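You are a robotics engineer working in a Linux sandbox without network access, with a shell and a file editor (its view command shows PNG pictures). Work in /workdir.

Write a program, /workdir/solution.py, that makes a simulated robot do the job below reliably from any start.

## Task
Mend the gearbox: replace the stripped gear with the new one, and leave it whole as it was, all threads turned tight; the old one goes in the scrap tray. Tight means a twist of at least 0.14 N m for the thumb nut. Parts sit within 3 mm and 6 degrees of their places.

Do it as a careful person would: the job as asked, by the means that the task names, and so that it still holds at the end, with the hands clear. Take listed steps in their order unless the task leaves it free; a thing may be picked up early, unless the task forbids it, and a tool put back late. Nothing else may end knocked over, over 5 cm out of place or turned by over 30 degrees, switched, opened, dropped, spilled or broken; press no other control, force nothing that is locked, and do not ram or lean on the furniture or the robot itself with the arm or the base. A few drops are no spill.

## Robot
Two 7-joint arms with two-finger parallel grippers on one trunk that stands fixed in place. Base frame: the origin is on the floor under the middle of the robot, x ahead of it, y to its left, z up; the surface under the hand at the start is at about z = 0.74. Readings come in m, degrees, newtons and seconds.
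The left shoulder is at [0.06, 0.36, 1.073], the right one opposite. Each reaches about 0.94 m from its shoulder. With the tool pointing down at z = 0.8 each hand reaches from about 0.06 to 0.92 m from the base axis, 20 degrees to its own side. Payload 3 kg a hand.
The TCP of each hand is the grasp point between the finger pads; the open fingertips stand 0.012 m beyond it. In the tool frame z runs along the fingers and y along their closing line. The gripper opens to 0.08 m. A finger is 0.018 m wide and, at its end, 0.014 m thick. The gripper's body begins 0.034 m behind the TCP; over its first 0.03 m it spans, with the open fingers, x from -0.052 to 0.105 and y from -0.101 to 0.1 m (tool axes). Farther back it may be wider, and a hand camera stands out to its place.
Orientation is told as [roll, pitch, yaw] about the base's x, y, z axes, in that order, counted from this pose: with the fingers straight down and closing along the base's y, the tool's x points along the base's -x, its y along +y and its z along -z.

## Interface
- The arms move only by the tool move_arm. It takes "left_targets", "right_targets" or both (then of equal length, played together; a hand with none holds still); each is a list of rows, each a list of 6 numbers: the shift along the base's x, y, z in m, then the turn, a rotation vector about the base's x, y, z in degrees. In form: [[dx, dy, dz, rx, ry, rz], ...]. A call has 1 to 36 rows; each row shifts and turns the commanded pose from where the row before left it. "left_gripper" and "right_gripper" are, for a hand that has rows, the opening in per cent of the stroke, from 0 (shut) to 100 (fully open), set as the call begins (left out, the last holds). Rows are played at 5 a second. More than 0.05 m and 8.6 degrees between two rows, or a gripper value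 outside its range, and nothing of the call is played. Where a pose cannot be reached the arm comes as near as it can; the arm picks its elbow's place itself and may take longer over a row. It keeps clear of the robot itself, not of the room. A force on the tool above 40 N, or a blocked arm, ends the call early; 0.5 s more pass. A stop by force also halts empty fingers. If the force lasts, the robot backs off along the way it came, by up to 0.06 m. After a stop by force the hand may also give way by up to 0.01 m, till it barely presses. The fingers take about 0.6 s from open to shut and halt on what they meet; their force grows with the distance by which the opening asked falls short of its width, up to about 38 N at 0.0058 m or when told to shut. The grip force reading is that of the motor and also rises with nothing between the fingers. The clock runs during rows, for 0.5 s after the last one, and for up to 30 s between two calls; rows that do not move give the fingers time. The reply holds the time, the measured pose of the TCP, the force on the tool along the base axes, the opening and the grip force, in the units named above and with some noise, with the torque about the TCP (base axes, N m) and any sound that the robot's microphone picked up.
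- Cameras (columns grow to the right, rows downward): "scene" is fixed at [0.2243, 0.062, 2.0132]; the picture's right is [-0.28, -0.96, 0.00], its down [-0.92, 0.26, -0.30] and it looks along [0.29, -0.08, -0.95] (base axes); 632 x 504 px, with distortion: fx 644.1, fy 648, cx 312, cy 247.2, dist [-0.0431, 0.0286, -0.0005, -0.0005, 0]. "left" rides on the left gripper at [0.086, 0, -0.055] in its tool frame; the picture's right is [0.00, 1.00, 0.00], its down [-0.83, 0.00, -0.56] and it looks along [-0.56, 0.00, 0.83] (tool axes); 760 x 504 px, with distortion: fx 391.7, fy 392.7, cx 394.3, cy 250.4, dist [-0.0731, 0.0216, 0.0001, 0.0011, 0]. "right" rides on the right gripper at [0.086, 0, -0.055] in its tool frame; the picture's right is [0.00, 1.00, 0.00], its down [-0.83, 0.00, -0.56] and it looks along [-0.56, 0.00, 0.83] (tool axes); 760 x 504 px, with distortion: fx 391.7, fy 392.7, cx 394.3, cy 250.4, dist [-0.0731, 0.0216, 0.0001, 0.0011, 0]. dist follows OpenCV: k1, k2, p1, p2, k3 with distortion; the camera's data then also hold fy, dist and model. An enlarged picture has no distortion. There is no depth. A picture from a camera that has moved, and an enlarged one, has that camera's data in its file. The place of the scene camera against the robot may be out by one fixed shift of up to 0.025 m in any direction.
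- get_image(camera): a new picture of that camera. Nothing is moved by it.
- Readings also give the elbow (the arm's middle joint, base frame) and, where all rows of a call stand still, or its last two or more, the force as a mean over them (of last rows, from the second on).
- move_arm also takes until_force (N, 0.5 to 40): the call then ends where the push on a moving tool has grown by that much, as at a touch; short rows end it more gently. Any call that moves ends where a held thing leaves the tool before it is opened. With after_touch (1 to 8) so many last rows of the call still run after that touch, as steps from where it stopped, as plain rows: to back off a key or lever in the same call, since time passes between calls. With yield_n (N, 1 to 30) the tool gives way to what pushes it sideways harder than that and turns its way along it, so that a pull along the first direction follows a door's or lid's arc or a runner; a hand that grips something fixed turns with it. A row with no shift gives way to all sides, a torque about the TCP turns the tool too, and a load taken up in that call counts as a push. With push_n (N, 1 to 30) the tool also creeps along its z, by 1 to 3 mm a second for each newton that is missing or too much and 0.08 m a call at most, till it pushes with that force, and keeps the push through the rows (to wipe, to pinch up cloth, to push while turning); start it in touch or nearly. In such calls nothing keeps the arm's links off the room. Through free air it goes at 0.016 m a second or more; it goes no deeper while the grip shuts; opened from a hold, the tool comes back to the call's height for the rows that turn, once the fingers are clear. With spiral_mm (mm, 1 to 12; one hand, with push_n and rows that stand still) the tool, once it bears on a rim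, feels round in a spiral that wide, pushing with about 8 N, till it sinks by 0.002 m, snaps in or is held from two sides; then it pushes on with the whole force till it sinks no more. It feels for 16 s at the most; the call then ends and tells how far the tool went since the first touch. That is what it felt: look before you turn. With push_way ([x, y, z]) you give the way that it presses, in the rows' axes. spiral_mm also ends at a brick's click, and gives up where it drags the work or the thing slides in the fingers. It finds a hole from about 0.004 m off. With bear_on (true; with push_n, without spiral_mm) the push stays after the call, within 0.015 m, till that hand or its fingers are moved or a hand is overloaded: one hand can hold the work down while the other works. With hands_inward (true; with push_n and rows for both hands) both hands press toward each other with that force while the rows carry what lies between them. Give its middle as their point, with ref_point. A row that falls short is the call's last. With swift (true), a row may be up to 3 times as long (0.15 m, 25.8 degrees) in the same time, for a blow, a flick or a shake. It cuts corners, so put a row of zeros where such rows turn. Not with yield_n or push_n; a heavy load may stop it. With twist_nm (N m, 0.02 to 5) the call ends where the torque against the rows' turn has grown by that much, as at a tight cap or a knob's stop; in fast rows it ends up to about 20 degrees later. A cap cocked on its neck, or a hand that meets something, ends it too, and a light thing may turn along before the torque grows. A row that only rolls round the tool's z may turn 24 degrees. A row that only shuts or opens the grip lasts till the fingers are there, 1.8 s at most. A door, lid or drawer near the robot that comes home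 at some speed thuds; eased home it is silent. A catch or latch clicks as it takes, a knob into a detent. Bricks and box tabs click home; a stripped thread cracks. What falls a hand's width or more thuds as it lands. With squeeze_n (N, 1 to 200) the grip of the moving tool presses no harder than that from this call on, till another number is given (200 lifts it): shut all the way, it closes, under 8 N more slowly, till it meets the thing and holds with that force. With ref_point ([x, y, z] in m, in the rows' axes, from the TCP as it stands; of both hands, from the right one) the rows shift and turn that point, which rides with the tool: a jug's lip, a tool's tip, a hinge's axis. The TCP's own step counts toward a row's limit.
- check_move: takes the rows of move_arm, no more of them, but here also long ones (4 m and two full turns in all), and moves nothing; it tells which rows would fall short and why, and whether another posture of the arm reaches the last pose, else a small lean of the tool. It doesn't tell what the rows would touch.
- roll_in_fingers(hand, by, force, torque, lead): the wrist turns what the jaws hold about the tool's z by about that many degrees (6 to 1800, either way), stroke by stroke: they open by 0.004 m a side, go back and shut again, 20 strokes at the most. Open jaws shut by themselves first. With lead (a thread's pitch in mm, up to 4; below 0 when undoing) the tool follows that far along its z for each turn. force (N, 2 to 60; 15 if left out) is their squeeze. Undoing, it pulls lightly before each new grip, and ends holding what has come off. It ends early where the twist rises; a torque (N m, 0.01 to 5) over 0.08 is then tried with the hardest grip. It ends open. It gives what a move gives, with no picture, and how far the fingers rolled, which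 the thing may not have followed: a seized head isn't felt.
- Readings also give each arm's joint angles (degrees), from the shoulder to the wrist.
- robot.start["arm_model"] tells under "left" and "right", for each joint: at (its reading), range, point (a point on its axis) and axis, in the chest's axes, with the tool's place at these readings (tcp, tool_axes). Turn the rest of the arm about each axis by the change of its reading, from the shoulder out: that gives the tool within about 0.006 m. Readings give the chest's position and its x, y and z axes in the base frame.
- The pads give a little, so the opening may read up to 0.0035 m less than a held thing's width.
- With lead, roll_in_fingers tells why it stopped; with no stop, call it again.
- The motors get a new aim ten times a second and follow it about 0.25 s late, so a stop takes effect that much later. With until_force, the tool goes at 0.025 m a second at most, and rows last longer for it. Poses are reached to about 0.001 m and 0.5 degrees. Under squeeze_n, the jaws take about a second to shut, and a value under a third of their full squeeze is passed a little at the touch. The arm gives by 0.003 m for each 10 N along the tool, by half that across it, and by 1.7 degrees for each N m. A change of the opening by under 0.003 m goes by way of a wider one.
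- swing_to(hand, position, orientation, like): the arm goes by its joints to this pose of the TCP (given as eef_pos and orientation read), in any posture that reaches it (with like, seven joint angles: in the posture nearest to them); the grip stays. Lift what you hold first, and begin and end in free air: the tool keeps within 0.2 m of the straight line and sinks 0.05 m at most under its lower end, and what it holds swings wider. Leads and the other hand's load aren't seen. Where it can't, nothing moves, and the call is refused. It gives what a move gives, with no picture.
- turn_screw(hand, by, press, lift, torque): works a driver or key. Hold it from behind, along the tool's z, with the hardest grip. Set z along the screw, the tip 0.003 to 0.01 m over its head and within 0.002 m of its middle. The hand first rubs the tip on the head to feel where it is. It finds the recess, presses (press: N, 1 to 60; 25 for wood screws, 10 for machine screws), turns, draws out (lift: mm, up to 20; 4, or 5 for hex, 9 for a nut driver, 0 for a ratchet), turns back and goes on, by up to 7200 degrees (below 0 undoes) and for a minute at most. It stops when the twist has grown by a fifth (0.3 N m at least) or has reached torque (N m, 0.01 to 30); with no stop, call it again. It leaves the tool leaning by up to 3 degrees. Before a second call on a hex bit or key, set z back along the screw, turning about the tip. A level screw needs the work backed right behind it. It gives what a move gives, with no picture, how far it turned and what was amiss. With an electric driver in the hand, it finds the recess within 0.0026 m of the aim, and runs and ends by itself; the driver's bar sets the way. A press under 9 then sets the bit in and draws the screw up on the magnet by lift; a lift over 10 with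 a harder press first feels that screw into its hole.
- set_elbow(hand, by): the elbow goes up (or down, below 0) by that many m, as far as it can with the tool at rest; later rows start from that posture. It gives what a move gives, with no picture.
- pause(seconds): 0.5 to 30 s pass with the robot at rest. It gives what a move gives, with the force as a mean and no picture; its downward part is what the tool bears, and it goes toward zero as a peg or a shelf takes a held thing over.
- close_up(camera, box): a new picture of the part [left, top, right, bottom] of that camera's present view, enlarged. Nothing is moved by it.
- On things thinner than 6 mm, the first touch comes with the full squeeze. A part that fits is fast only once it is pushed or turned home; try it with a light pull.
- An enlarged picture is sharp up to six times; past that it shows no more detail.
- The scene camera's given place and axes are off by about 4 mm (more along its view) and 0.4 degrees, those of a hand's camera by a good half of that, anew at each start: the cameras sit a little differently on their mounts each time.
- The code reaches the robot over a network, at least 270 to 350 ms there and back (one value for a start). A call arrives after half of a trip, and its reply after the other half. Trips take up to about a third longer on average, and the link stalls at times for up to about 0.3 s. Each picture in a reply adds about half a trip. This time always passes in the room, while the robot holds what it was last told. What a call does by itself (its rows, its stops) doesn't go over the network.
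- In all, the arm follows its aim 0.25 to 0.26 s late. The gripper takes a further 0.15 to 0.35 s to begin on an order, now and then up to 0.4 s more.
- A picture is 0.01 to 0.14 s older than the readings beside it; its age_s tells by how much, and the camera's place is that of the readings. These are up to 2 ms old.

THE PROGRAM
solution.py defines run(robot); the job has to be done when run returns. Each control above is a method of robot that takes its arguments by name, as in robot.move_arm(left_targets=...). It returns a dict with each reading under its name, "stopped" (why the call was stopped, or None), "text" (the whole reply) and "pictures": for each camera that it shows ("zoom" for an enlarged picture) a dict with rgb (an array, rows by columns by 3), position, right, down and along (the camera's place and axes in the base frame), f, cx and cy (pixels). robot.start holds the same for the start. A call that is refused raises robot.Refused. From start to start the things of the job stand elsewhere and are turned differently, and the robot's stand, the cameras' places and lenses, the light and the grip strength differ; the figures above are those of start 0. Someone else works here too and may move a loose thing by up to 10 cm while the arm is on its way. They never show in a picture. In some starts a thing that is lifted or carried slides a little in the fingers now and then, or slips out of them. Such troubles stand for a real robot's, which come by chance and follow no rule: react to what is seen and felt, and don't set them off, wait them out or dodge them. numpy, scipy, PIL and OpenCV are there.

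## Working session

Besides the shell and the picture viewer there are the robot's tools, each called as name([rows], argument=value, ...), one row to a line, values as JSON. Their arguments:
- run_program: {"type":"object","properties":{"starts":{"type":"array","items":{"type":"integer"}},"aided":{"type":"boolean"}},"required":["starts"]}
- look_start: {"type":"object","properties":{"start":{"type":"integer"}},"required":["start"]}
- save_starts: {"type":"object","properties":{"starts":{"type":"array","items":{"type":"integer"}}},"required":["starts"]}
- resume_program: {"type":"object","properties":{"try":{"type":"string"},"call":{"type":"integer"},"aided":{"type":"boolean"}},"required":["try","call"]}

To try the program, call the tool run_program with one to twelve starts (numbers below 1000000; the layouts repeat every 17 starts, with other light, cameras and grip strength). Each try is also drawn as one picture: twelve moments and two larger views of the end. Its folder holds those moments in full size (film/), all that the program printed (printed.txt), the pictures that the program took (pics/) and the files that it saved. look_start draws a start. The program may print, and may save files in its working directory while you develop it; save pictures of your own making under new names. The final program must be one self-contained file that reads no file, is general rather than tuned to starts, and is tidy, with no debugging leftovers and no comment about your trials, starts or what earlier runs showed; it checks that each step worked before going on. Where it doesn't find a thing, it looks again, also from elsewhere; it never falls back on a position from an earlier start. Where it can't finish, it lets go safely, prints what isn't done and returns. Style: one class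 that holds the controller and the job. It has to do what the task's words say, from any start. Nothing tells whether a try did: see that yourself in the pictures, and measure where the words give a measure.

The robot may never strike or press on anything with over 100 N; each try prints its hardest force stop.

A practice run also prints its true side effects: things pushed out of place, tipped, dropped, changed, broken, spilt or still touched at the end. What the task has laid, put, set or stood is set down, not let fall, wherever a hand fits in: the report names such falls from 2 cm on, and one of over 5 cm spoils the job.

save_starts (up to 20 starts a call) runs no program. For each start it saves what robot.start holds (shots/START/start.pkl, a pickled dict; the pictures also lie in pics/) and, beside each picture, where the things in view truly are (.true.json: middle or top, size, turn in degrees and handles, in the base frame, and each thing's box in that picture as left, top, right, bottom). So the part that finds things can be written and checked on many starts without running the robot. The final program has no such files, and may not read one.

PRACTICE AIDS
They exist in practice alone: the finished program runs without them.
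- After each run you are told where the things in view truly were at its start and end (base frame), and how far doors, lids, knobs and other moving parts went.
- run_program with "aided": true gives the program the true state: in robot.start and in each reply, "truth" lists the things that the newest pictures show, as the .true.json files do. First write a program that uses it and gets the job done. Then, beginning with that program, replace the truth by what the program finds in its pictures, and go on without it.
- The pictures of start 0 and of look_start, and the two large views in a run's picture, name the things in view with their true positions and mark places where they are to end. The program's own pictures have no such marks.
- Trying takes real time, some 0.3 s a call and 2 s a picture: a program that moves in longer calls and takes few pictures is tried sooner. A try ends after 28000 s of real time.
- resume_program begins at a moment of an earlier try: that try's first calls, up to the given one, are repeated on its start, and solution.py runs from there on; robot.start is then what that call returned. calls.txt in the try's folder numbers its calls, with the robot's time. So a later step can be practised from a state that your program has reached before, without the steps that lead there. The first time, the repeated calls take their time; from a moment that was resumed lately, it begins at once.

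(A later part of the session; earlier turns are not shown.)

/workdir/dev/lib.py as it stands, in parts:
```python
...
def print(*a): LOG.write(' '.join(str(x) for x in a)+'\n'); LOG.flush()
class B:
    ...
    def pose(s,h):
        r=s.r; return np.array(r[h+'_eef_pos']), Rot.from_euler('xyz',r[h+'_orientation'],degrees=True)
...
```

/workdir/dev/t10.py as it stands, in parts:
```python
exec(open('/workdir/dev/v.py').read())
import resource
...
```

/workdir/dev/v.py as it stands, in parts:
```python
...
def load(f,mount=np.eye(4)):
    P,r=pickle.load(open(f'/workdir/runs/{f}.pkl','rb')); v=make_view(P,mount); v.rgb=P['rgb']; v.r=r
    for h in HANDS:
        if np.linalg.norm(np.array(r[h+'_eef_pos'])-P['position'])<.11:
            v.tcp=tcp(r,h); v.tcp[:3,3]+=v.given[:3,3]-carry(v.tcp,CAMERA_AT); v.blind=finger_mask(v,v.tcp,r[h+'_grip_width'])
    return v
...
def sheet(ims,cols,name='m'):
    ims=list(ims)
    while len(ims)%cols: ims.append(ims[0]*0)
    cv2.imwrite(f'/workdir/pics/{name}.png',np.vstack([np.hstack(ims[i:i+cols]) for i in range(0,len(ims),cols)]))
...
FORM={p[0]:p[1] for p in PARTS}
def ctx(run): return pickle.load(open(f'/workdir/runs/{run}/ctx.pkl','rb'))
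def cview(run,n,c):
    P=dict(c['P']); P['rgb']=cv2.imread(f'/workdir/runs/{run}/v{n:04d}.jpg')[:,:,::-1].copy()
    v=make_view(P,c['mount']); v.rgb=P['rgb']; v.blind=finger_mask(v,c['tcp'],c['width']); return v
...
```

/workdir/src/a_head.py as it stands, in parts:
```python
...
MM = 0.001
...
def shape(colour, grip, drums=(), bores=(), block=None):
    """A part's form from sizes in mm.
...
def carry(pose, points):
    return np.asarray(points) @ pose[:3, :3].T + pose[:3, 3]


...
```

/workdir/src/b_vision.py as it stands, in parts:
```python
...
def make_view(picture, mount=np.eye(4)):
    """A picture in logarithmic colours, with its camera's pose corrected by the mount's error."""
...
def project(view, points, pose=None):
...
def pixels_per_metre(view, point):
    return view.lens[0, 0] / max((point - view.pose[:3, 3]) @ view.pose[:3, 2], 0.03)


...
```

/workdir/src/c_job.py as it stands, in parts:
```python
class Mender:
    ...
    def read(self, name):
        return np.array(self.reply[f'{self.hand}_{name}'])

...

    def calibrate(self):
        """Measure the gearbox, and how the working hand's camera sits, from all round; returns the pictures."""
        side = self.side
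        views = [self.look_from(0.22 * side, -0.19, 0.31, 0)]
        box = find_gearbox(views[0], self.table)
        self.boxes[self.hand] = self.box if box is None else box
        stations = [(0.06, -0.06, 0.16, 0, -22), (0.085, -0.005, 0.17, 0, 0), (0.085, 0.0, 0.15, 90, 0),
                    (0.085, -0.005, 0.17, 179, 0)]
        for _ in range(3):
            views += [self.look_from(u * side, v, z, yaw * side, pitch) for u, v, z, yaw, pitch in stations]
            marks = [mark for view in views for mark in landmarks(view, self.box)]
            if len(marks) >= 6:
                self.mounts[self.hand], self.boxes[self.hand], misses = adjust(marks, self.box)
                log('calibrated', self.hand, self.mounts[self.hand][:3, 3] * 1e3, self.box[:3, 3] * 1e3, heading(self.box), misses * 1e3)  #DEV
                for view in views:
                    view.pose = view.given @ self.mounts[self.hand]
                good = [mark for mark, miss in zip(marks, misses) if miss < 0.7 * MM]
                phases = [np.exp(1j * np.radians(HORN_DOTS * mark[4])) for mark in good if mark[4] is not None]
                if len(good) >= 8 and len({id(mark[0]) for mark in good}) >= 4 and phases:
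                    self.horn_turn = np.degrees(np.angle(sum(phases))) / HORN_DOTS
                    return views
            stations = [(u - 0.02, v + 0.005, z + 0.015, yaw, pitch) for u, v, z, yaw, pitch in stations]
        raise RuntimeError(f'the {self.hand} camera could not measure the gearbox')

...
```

View /workdir/pics/m.png

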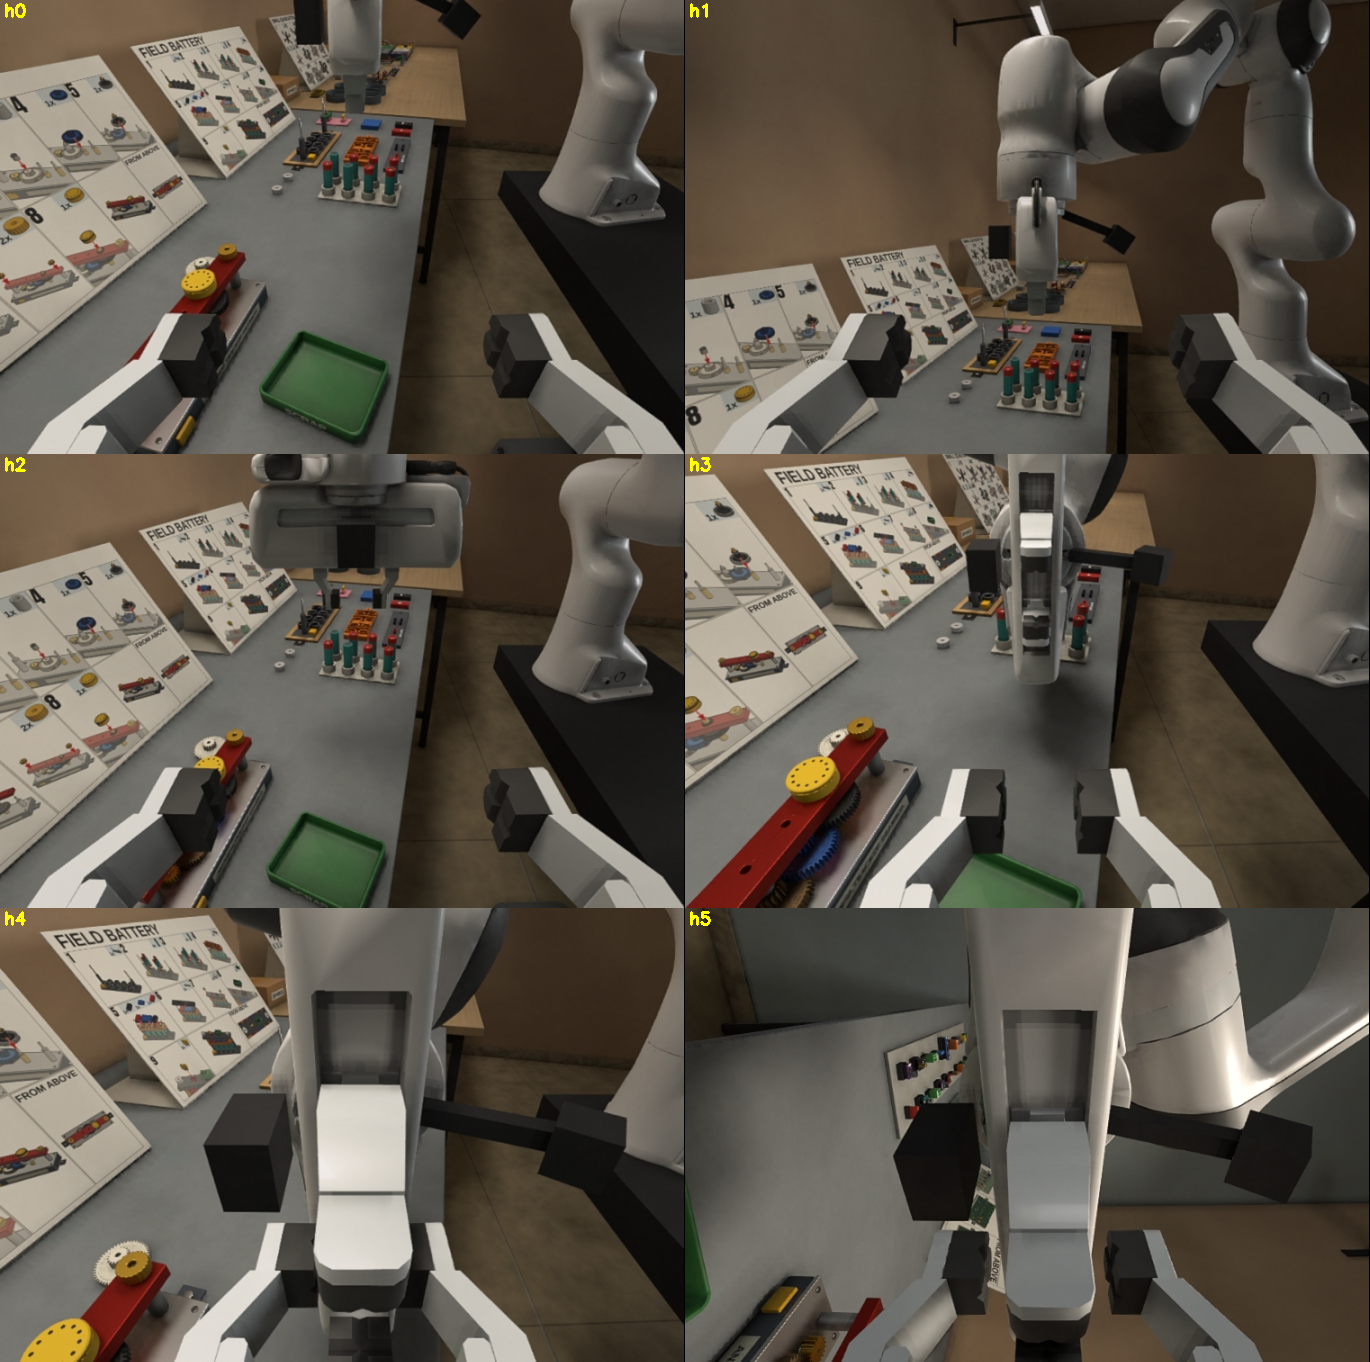

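```bash
cd /workdir && cat > dev/t11.py <<'E'
exec(open('/workdir/dev/v.py').read())
ims=[]
for n,plane in (('h1','xz'),('h2','yz'),('h3','xy'),('h4','xy')):
    P,a,b=pickle.load(open(f'/workdir/runs/018_start0/{n}.pkl','rb')); v=make_view(P)
    # ortho rectification on a plane of the right tool frame
    s=np.arange(-130,130,.4)*MM
    if plane=='xz':
        X,Z=np.meshgrid(s,np.arange(-200,30,.4)*MM); eye=carry(np.linalg.inv(a),v.pose[:3,3]); print(n,eye*1e3)
        pts=np.stack([X,0*X,Z],-1); lab=('x','z',-200)
    elif plane=='yz':
        X,Z=np.meshgrid(s,np.arange(-200,30,.4)*MM); eye=carry(np.linalg.inv(a),v.pose[:3,3]); print(n,eye*1e3)
        pts=np.stack([0*X,X,Z],-1); lab=('y','z',-200)
    else:
        X,Z=np.meshgrid(s,np.arange(-115,115,.4)*MM); eye=carry(np.linalg.inv(a),v.pose[:3,3]); print(n,eye*1e3)
        pts=np.stack([X,Z,0*X-.038],-1); lab=('x','y',-115)
    px=project(v,carry(a,pts)).astype(np.float32)
    im=cv2.remap(np.ascontiguousarray(P['rgb'][:,:,::-1]),px,None,cv2.INTER_CUBIC)
    im=np.clip(im*1.4,0,255).astype(np.uint8)
    for k in range(-120,130,20):
        x=int((k+130)/.4); cv2.line(im,(x,0),(x,im.shape[0]),(0,200,0),1); cv2.putText(im,str(k),(x+2,12),0,.35,(0,255,255),1)
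    for k in range(-200,130,20):
        y=int((k-lab[2])/.4); cv2.line(im,(0,y),(im.shape[1],y),(0,200,0),1); cv2.putText(im,str(k),(2,y-2),0,.35,(0,255,255),1)
    cv2.putText(im,n+' '+plane,(300,40),0,.6,(0,255,255),2); ims.append(im)
sheet(ims,2)
E
python dev/t11.py
```

```text
h1 [ -0.57 393.65 -88.99]
h2 [-355.09   -1.85 -133.8 ]
h3 [  2.    82.03 213.84]
h4 [-1.7  84.29 45.21]
```

View /workdir/pics/m.png

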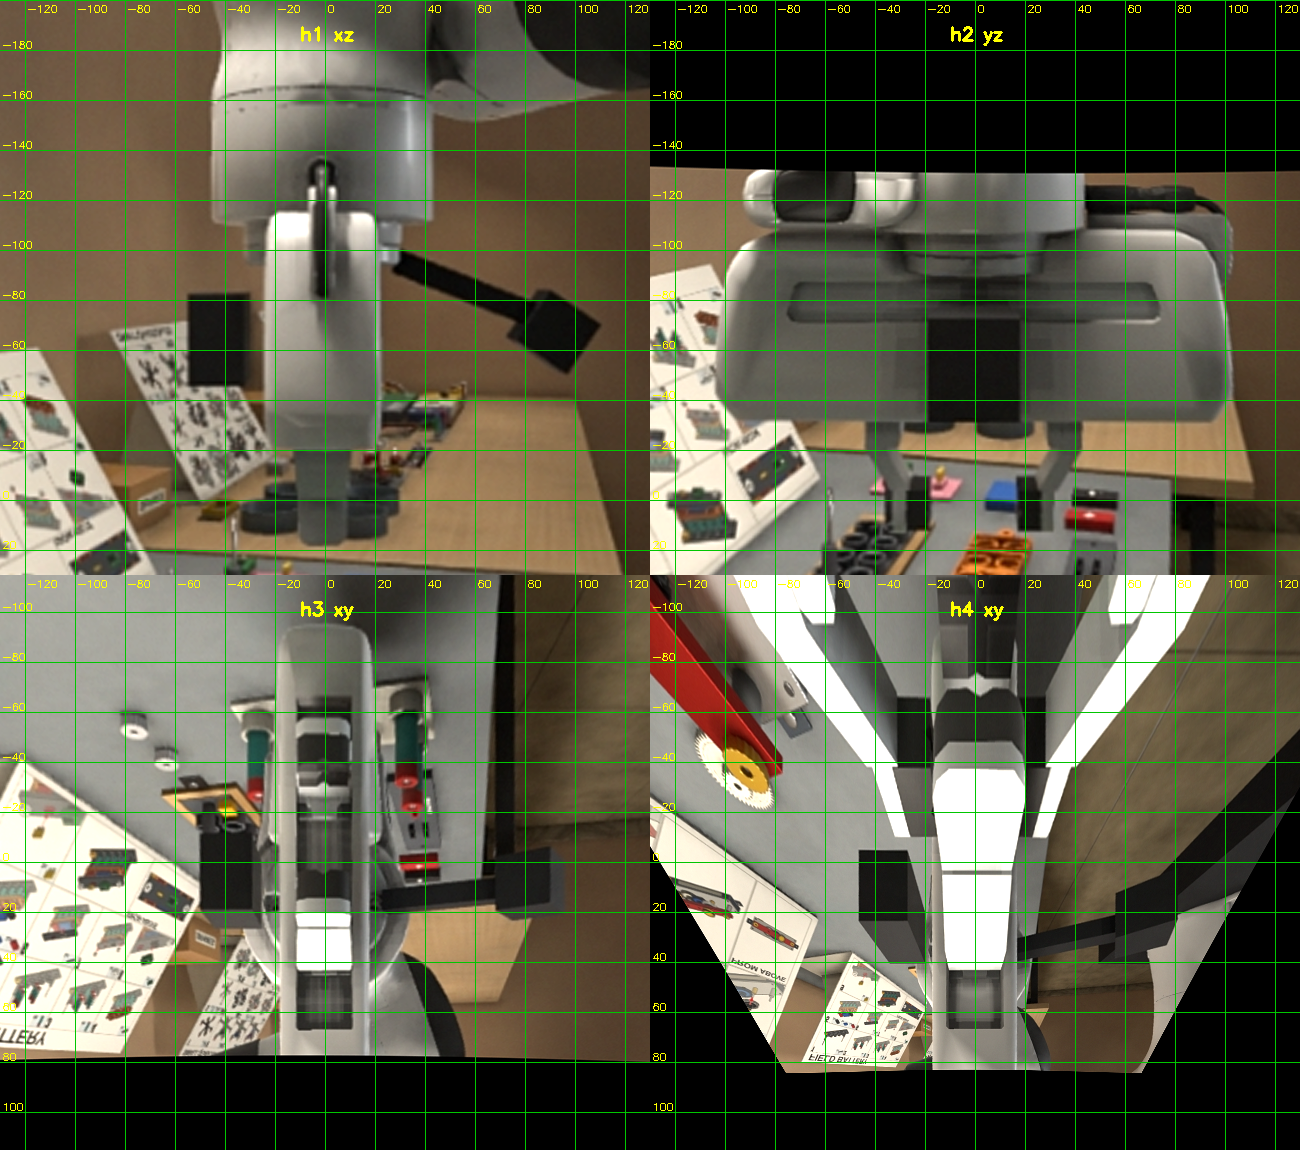

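```bash
cd /workdir && cp -r src dev/src_v2 && grep -h -B3 -A1 'TROUBLE' runs/01[57]*/log.txt | cut -c1-210 | grep -v '^--' | head -120
```

```text
  180 351.2 l2  [-93.4   2.  139.3] y74.6 j98 F[ 1  1 -1] T-0.04 w20.2 
spot left nut [-150.83  -69.87   16.57] -72.67 0.11
  181 355.6 l21  [-142.4  -62.   139.1] y-52.8 j-22 F[-1  1  1] T-0.01 w0.0 row 17 (left hand): the held thing left the tool; the commanded pose is now the measured one heard: thud
TROUBLE the left nut slipped out of the fingers
  182 357.3 l1 gripper=12.5 [-142.2  -61.9  139.1] y-52.9 j-22 F[0 1 0] T0.02 w10.0 
steady [-0.8   0.23 -1.2 ] -0.43 3
  192 371.2 l4  [-130.9  -46.5   38.1] y-62.5 j-26 F[0 1 0] T0.0 w35.0 
  193 372.7 l5 until=4 [-130.1  -46.7   30.9] y-62.6 j-27 F[ 1 -1  0] T0.0 w35.0 row 4 (left hand): F changed by as much as was asked; the commanded pose now lies on the row's line, as far along as the tool got
TROUBLE the fingers met something on their way down
  194 374.5 l1 gripper=56.3 [-130.1  -46.7   31.1] y-62.6 j-27 F[0 0 0] T-0.03 w45.0 
  236 439.8 l2  [ 32.6  -1.  142.3] y-102.7 j-56 F[0 0 0] T-0.01 w16.4 
spot output gear [209.21 -50.54  24.07] -102.67 0.19
  237 442.6 l9  [209.7 -50.7  58. ] y-102.6 j-43 F[0 0 1] T-0.02 w10.0 
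TROUBLE the output gear slipped out of the fingers
  238 444.0 l1 gripper=25 [209.8 -50.9  57.5] y-102.6 j-43 F[ 0  0 -1] T-0.02 w19.9 
  393 look ['dev_held'] offset [-0.08  1.18 -0.75]
    TRUE in hand sleeve [-0.43  0.04 -1.05] tilt 0 yaw 0
  394 703.5 r6  [ 20.5  82.  139.3] y167.3 j-125 F[1 0 0] T0.0 w0.1 row 6 (right hand): the held thing left the tool; the commanded pose is now the measured one heard: thud
TROUBLE the sleeve slipped out of the fingers
  395 704.9 r1 gripper=12.6 [ 20.5  82.  139.3] y167.3 j-125 F[0 0 0] T-0.01 w9.9 
  537 930.8 l4  [-131.3  -47.2   33.7] y-62.6 j-29 F[0 0 0] T-0.02 w34.7 
steady [ 0.02  0.56 -0.2 ] 0.07 1
  538 932.1 l4 until=4 [-131.2  -47.4   31.1] y-62.7 j-29 F[ 0 -1  0] T-0.02 w34.7 row 3 (left hand): F changed by as much as was asked; the commanded pose now lies on the row's line, as far along as the tool g
TROUBLE the fingers met something on their way down
  539 933.5 l1 gripper=55.9 [-131.2  -47.4   31.2] y-62.7 j-29 F[0 0 1] T0.01 w44.7 
steady [0.96 0.73 0.7 ] -0.03 3
  550 948.9 l4  [-130.2  -47.5   32.6] y-62.7 j-29 F[0 0 0] T-0.04 w35.0 
  551 950.2 l4 until=4 [-130.2  -47.5   30.6] y-62.7 j-29 F[0 1 1] T0.0 w35.0 row 2 (left hand): F changed by as much as was asked; the commanded pose now lies on the row's line, as far along as the tool got
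TROUBLE the fingers met something on their way down
  552 951.5 l1 gripper=56.3 [-130.2  -48.4   30.5] y-62.7 j-29 F[ 0 -2  2] T-0.05 w44.8 
refine left nut 0.86 [ 0.06 -0.39]
steady [0.5  0.33 0.  ] -0.03 0
  560 961.8 l4 until=4 [-132.2  -47.    31.3] y-62.7 j-29 F[0 0 0] T0.03 w34.8 row 3 (left hand): F changed by as much as was asked; the commanded pose now lies on the row's line, as far along as the tool got
TROUBLE the fingers met something on their way down
  561 963.4 l4  [-132.2  -48.3  140.1] y-62.7 j-32 F[ 0  0 -2] T0.03 w34.8 
  333 626.6 r9 until=2.5 [-210.7  -90.8   30.9] y107.0 j-53 F[0 0 0] T0.04 w18.6 row 2 (right hand): F changed by as much as was asked; the commanded pose now lies on the row's line, as far along as the tool go
lay stripped gear 9.60
  334 628.4 r5  [-209.3  -90.2  139.8] y107.0 j-54 F[ 0  0 -1] T-0.02 w18.6 
TROUBLE the stripped gear did not come to stand on the table
== stripped gear table -> tray
  342 643.3 r9 until=2.5 [ 189.  -129.2   13.1] y77.3 j-41 F[0 1 1] T-0.03 w18.8 
lay stripped gear -8.15
  343 645.4 r6  [ 189.7 -130.   139.1] y77.3 j-59 F[0 0 0] T0.02 w18.9 
TROUBLE the stripped gear did not come to stand on the table
== stripped gear table -> tray
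  351 660.7 r7 until=2.5 [  73.1 -160.7   13.8] y77.3 j-26 F[ 1  0 -1] T0.01 w18.9 
lay stripped gear -7.50
  352 662.9 r6  [  76.6 -161.5  138.9] y77.2 j-41 F[-1  0  1] T0.01 w18.9 
TROUBLE the stripped gear did not come to stand on the table
  353 665.7 r10  [ 352.4 -118.1  285. ] y-0.3 j-15 F[0 0 0] T0.02 w18.9 
  496 look ['dev_held'] offset [ 0.56  1.39 -0.75]
    TRUE in hand stripped gear [-1.59  0.13  0.76] tilt 0 yaw 5
  497 953.3 r5  [-197.2 -129.6  140.5] y77.1 j-21 F[-1  1  0] T-0.01 w0.1 row 5 (right hand): the held thing left the tool; the commanded pose is now the measured one
TROUBLE the stripped gear slipped out of the fingers
  498 954.9 r1 gripper=12.6 [-196.7 -129.8  141.3] y77.1 j-21 F[0 0 0] T-0.01 w10.2 
    TRUE in hand stripped gear [-0.79 -0.22  0.55] tilt 0 yaw 9
  642 1208.1 r5  [-199.9 -131.7  140.3] y67.1 j-8 F[-1 -1  0] T-0.04 w15.7 
  643 1209.3 r4  [-194.4 -123.5  139.4] y67.8 j-10 F[ 2  1 -1] T0.0 w0.0 row 2 (right hand): the held thing left the tool; the commanded pose is now the measured one
TROUBLE the stripped gear slipped out of the fingers
  644 1210.8 r1 gripper=12.5 [-196.6 -126.4  139.8] y68.0 j-10 F[1 1 0] T0.0 w10.1 
tray [3.61 8.  ]
spot stripped gear [-200.  -130.    21.5] 77.38 0.22
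  1254 2329.2 r7  [-201.7 -131.4   56.5] y77.2 j-60 F[0 0 0] T-0.02 w0.0 row 7 (right hand): the held thing left the tool; the commanded pose is now the measured one heard: thud
TROUBLE the stripped gear slipped out of the fingers
  1255 2330.8 r3  [-203.1 -132.7  140.3] y77.2 j-60 F[-1 -1  0] T0.05 w0.0 
  228 454.1 r2  [  0.9   1.4 140.2] y77.4 j-38 F[ 1 -1  0] T-0.01 w16.8 
spot blue gear [210.   90.   21.5] 77.37 0.23
  229 457.3 r10  [208.7  88.8  55.6] y77.4 j-53 F[-1  1  0] T0.0 w10.1 
TROUBLE the blue gear slipped out of the fingers
  230 458.8 r1 gripper=25.1 [208.3  88.9  55.6] y77.4 j-53 F[ 0 -1  1] T0.01 w20.5 
  316 look ['dev_held'] offset [ 0.84  0.38 -0.6 ]
    TRUE in hand new gear [-1.18 -0.3   0.55] tilt 0 yaw 38
  317 601.5 r5  [124.4  78.5 139.8] y107.4 j-79 F[0 1 0] T0.01 w0.0 row 5 (right hand): the held thing left the tool; the commanded pose is now the measured one
TROUBLE the new gear slipped out of the fingers
  318 602.9 r1 gripper=12.5 [124.4  78.5 139.9] y107.4 j-79 F[0 0 0] T0.03 w10.1 
    TRUE in hand output gear [-0.51 -0.48  0.71] tilt 0 yaw 0
  427 776.5 r5  [219.6 -50.7 139.7] y67.2 j-45 F[0 0 0] T-0.01 w17.1 
  428 778.7 r7  [ 44.1  -4.2 140.8] y76.8 j-42 F[-2  0 -1] T0.0 w0.1 row 7 (right hand): the held thing left the tool; the commanded pose is now the measured one heard: thud
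TROUBLE the output gear slipped out of the fingers
  429 780.0 r1 gripper=12.6 [ 46.6  -3.4 141.6] y76.6 j-42 F[ 0 -1 -1] T0.03 w9.7 
  395 736.8 r0 seconds=0.5 [ 181.7 -159.8   32.8] y77.3 j-25 F[1 0 0] T0.01 w43.8 
  396 look ['pick_up'] offset [ 0.86  0.61 -0.7 ]
refine bridge 0.10 [3.89 1.22]
TROUBLE the bridge is no longer under the hand
  397 738.7 r1 gripper=67.2 [ 181.5 -160.2   32.7] y77.3 j-25 F[ 0  0 -1] T-0.01 w53.9 
  517 look ['dev_held'] offset [ 0.86  0.54 -0.5 ]
    TRUE in hand right nut [ 0.1  -0.   -0.16] tilt 0 yaw 132
  518 971.1 r5  [180.7 -19.  140.7] y77.1 j-49 F[ 1 -1  0] T-0.01 w0.1 row 5 (right hand): the held thing left the tool; the commanded pose is now the measured one
TROUBLE the right nut slipped out of the fingers
  519 972.5 r1 gripper=12.6 [180.5 -19.  140.6] y77.1 j-49 F[0 0 1] T-0.02 w10.0 
  308 571.9 l0 seconds=0.5 [198.8 -57.2  40.3] y-92.7 j-47 F[0 0 1] T0.0 w30.8 
  309 look ['pick_up'] offset [ 0.53 -0.88 -1.75]
refine new gear 0.08 [2.58 0.9 ]
TROUBLE the new gear is no longer under the hand
  310 573.9 l1 gripper=51 [199.  -56.7  40.3] y-92.7 j-47 F[0 0 0] T0.0 w40.6 
  231 490.5 r6 until=4 [-32.7   1.4  67.3] y77.3 j-28 F[ 0 -1 -1] T0.01 w7.2 g0 row 3 (right hand): F changed by as much as was asked; the commanded pose now lies on the row's line, as far along as the tool got
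press_home new gear 5.33
  232 492.0 r3  [-34.1  -1.2 140.5] y77.3 j-29 F[-1  1  0] T0.01 w7.3 g0 
TROUBLE the new gear is not on its seat
  233 493.4 r1 gripper=21.6 [-34.1  -1.1 140.5] y77.3 j-29 F[0 0 1] T0.04 w17.1 g0 
  508 983.2 l3 until=14 [ 32.8   0.7 103.7] y7.0 j46 F[ 0 -1  6] T-0.01 w31.7 g27 
press_home horn -0.27
  509 984.6 l2  [ 30.8   0.9 130.5] y7.0 j45 F[1 0 0] T0.04 w16.7 g0 row 2 (left hand): the held thing left the tool; the commanded pose is now the measured one
TROUBLE the left hand did not arrive (stopped in row 2 (left hand): the held thing left the tool; the commanded pose is now the measured one)
  510 985.8 l1 gripper=33.4 [ 30.3   0.7 129.9] y7.0 j45 F[ 1  0 -1] T-0.01 w26.7 g0 
  296 630.6 r6 until=4 [-0.6  1.7 80.9] y77.1 j-37 F[ 0 -1  0] T0.0 w7.7 g0 row 3 (right hand): F changed by as much as was asked; the commanded pose now lies on the row's line, as far along as the tool got
press_home blue gear 5.89
  297 632.2 r3  [  0.7   0.7 140.9] y77.1 j-39 F[0 1 0] T0.0 w7.6 g0 
TROUBLE the blue gear is not on its seat
  298 633.4 r1 gripper=22 [  0.4   0.5 140.9] y77.1 j-39 F[0 1 0] T-0.02 w17.4 g0 
  246 555.5 r7 until=4 [-32.3   0.4  76.4] y77.1 j-47 F[0 1 1] T0.0 w7.3 g0 row 6 (right hand): F changed by as much as was asked; the commanded pose now lies on the row's line, as far along as the tool got
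press_home sleeve 2.01
  247 557.1 r3  [-32.    0.8 139.5] y77.1 j-47 F[-1  0  0] T0.0 w7.3 g0 
TROUBLE the sleeve is not on its seat
  248 558.4 r1 gripper=21.6 [-32.2   0.7 139.5] y77.1 j-47 F[-1  0 -1] T-0.03 w17.3 g0 
spot left nut [-250.46   29.99   15.97] -42.75 0.30
convey [-92,0,107] [-130,31,98] [-170,35,59] [-210,35,59] [-250,30,50] [-250,30,50]
  132 363.2 l17  [-250.7   30.3   50.2] y-42.7 j-25 F[ 0 -1  0] T0.0 w0.9 g0 row 17 (left hand): the held thing left the tool; the commanded pose is now the measured one
TROUBLE the left nut slipped out of the fingers
  133 365.4 l1 gripper=13.6 [-250.7   30.3   50.1] y-42.8 j-25 F[-1  0  0] T0.02 w10.9 g0 
```

```bash
cd /workdir && grep -h 'DROP' runs/016_start3/log.txt; cat > dev/t12.py <<'E'
exec(open('/workdir/dev/v.py').read())
C=ctx('016_start3'); ims=[]
for n,c in C.items():
    if c.get('tag')=='drop':
        v=cview('016_start3',n,c); t=c['true']; f=FORM[c['part']]
        p=project(v,np.array(t['centre'])); s=pixels_per_metre(v,np.array(t['centre']))*(.04 if f.block is None else .12); k=110/s
        A=np.array([[k,0,110-k*p[0]],[0,k,110-k*p[1]]]); im=cv2.warpAffine(np.ascontiguousarray(v.rgb[:,:,::-1]),A,(220,220),flags=cv2.INTER_CUBIC)
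        cv2.putText(im,f"{n} {c['part']} {t['tilt']}",(3,14),0,.42,(0,255,255),1); ims.append(im)
sheet(ims,6); print(t)
E
python dev/t12.py
```

```text
DROP horn [ 75.37 -39.02 120.24] -> [ 103.11 -189.      6.49] tilt 180 foot 0 0
DROP right nut [101.2   10.26 108.51] -> [121.96  23.58   5.86] tilt 180 foot 0 0
DROP left nut [-120.69  -29.14  107.84] -> [-122.85  -31.69    6.49] tilt 0 foot 0 0
DROP bridge [-51.05 -48.52 116.64] -> [-61.4  -58.88  20.49] tilt 11 foot 0 0
DROP output gear [ 32.59   0.89 124.59] -> [ 21.42 -35.16  58.49] tilt 55 foot 21 0
DROP sleeve [-76.3  -39.05  82.04] -> [-95.93 -42.04  26.49] tilt 16 foot 17 0
DROP stripped gear [-64.94 -29.26 106.39] -> [-80.32 -38.53  37.49] tilt 8 foot 23 0
{'name': 'stripped gear', 'centre': [0.755, 0.136, 0.777], 'size': [0.048, 0.048, 0.018], 'yaw': -79.0, 'tilt': 8, 'foot_top_z': [0.763, 0.79]}
```

View /workdir/pics/m.png

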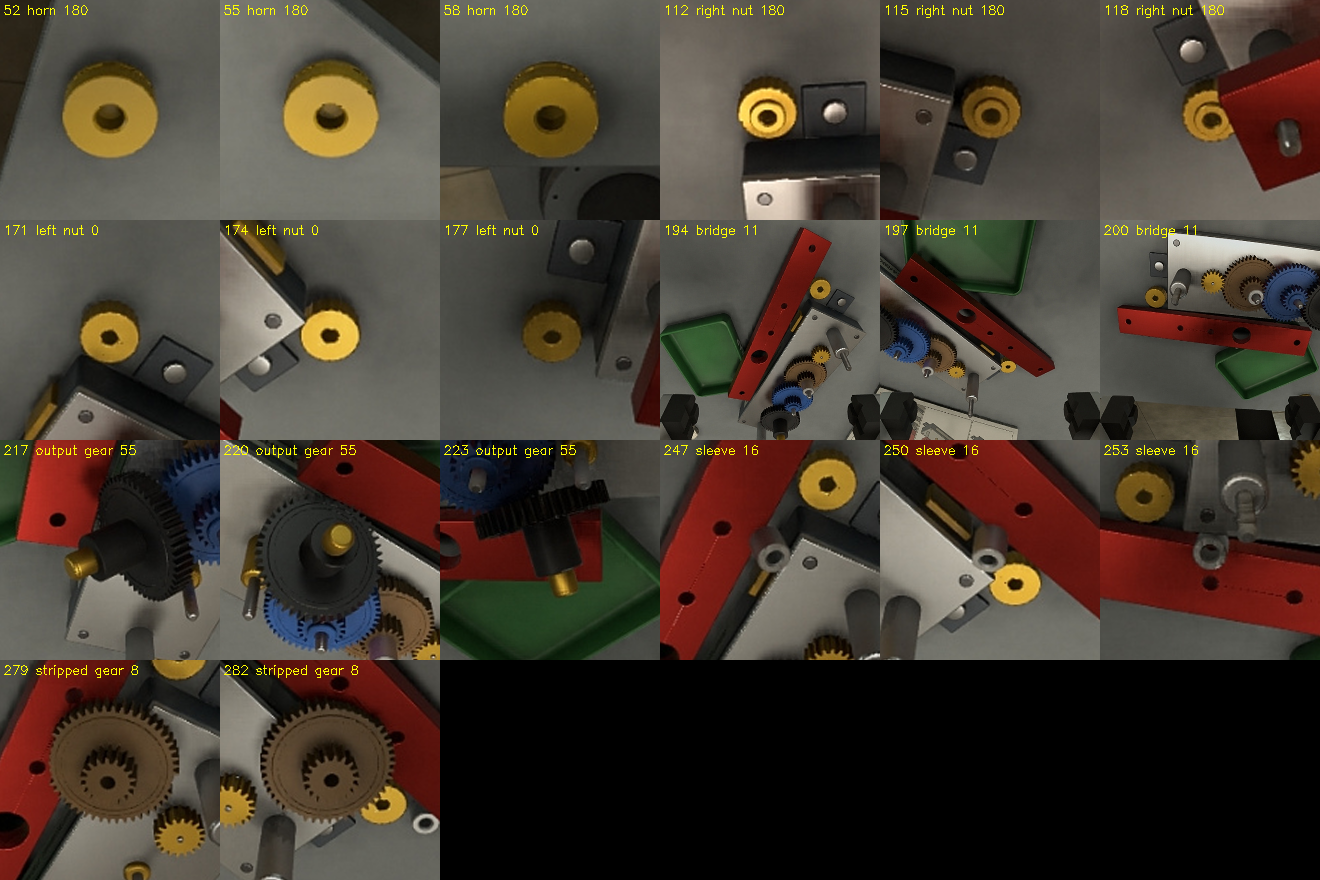

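```bash
cd /workdir && cat > dev/t13.py <<'E'
exec(open('/workdir/dev/v.py').read())
C=ctx('016_start3'); ims=[]
def ortho(n,pts,x0,y0,lab):
    c=C[n]; v=cview('016_start3',n,c)
    px=project(v,carry(c['box'],pts)).astype(np.float32)
    im=cv2.remap(np.ascontiguousarray(v.rgb[:,:,::-1]),px,None,cv2.INTER_CUBIC); im=np.clip(im*1.3,0,255).astype(np.uint8)
    for k in range(-140,150,20):
        x=int((k-x0)/.25); cv2.line(im,(x,0),(x,im.shape[0]),(0,160,0),1); cv2.putText(im,str(k),(x+2,12),0,.35,(0,255,255),1)
        y=int((y0-k)/.25); cv2.line(im,(0,y),(im.shape[1],y),(0,160,0),1); cv2.putText(im,str(k),(2,y-2),0,.35,(0,255,255),1)
    cv2.putText(im,f'{n} {lab} eye {(carry(np.linalg.inv(c["box"]),v.pose[:3,3])*1e3).round()}',(300,30),0,.5,(0,255,255),1); return im
U,V=np.meshgrid(np.arange(-145,145,.25)*MM,np.arange(50,-50,-.25)*MM)
for n,z in ((279,4),(279,31),(282,31)):
    ims.append(ortho(n,np.stack([U,V,0*U+z*MM],-1),-145,50,f'z={z}'))
n=[k for k,c in C.items() if c['why']=='calibrate'][6]
ims.append(ortho(n,np.stack([U,0*U-.034,V+.045],-1),-145,95,'front v=-34'))
sheet(ims,1)
E
python dev/t13.py
```

```text
(no output)
```

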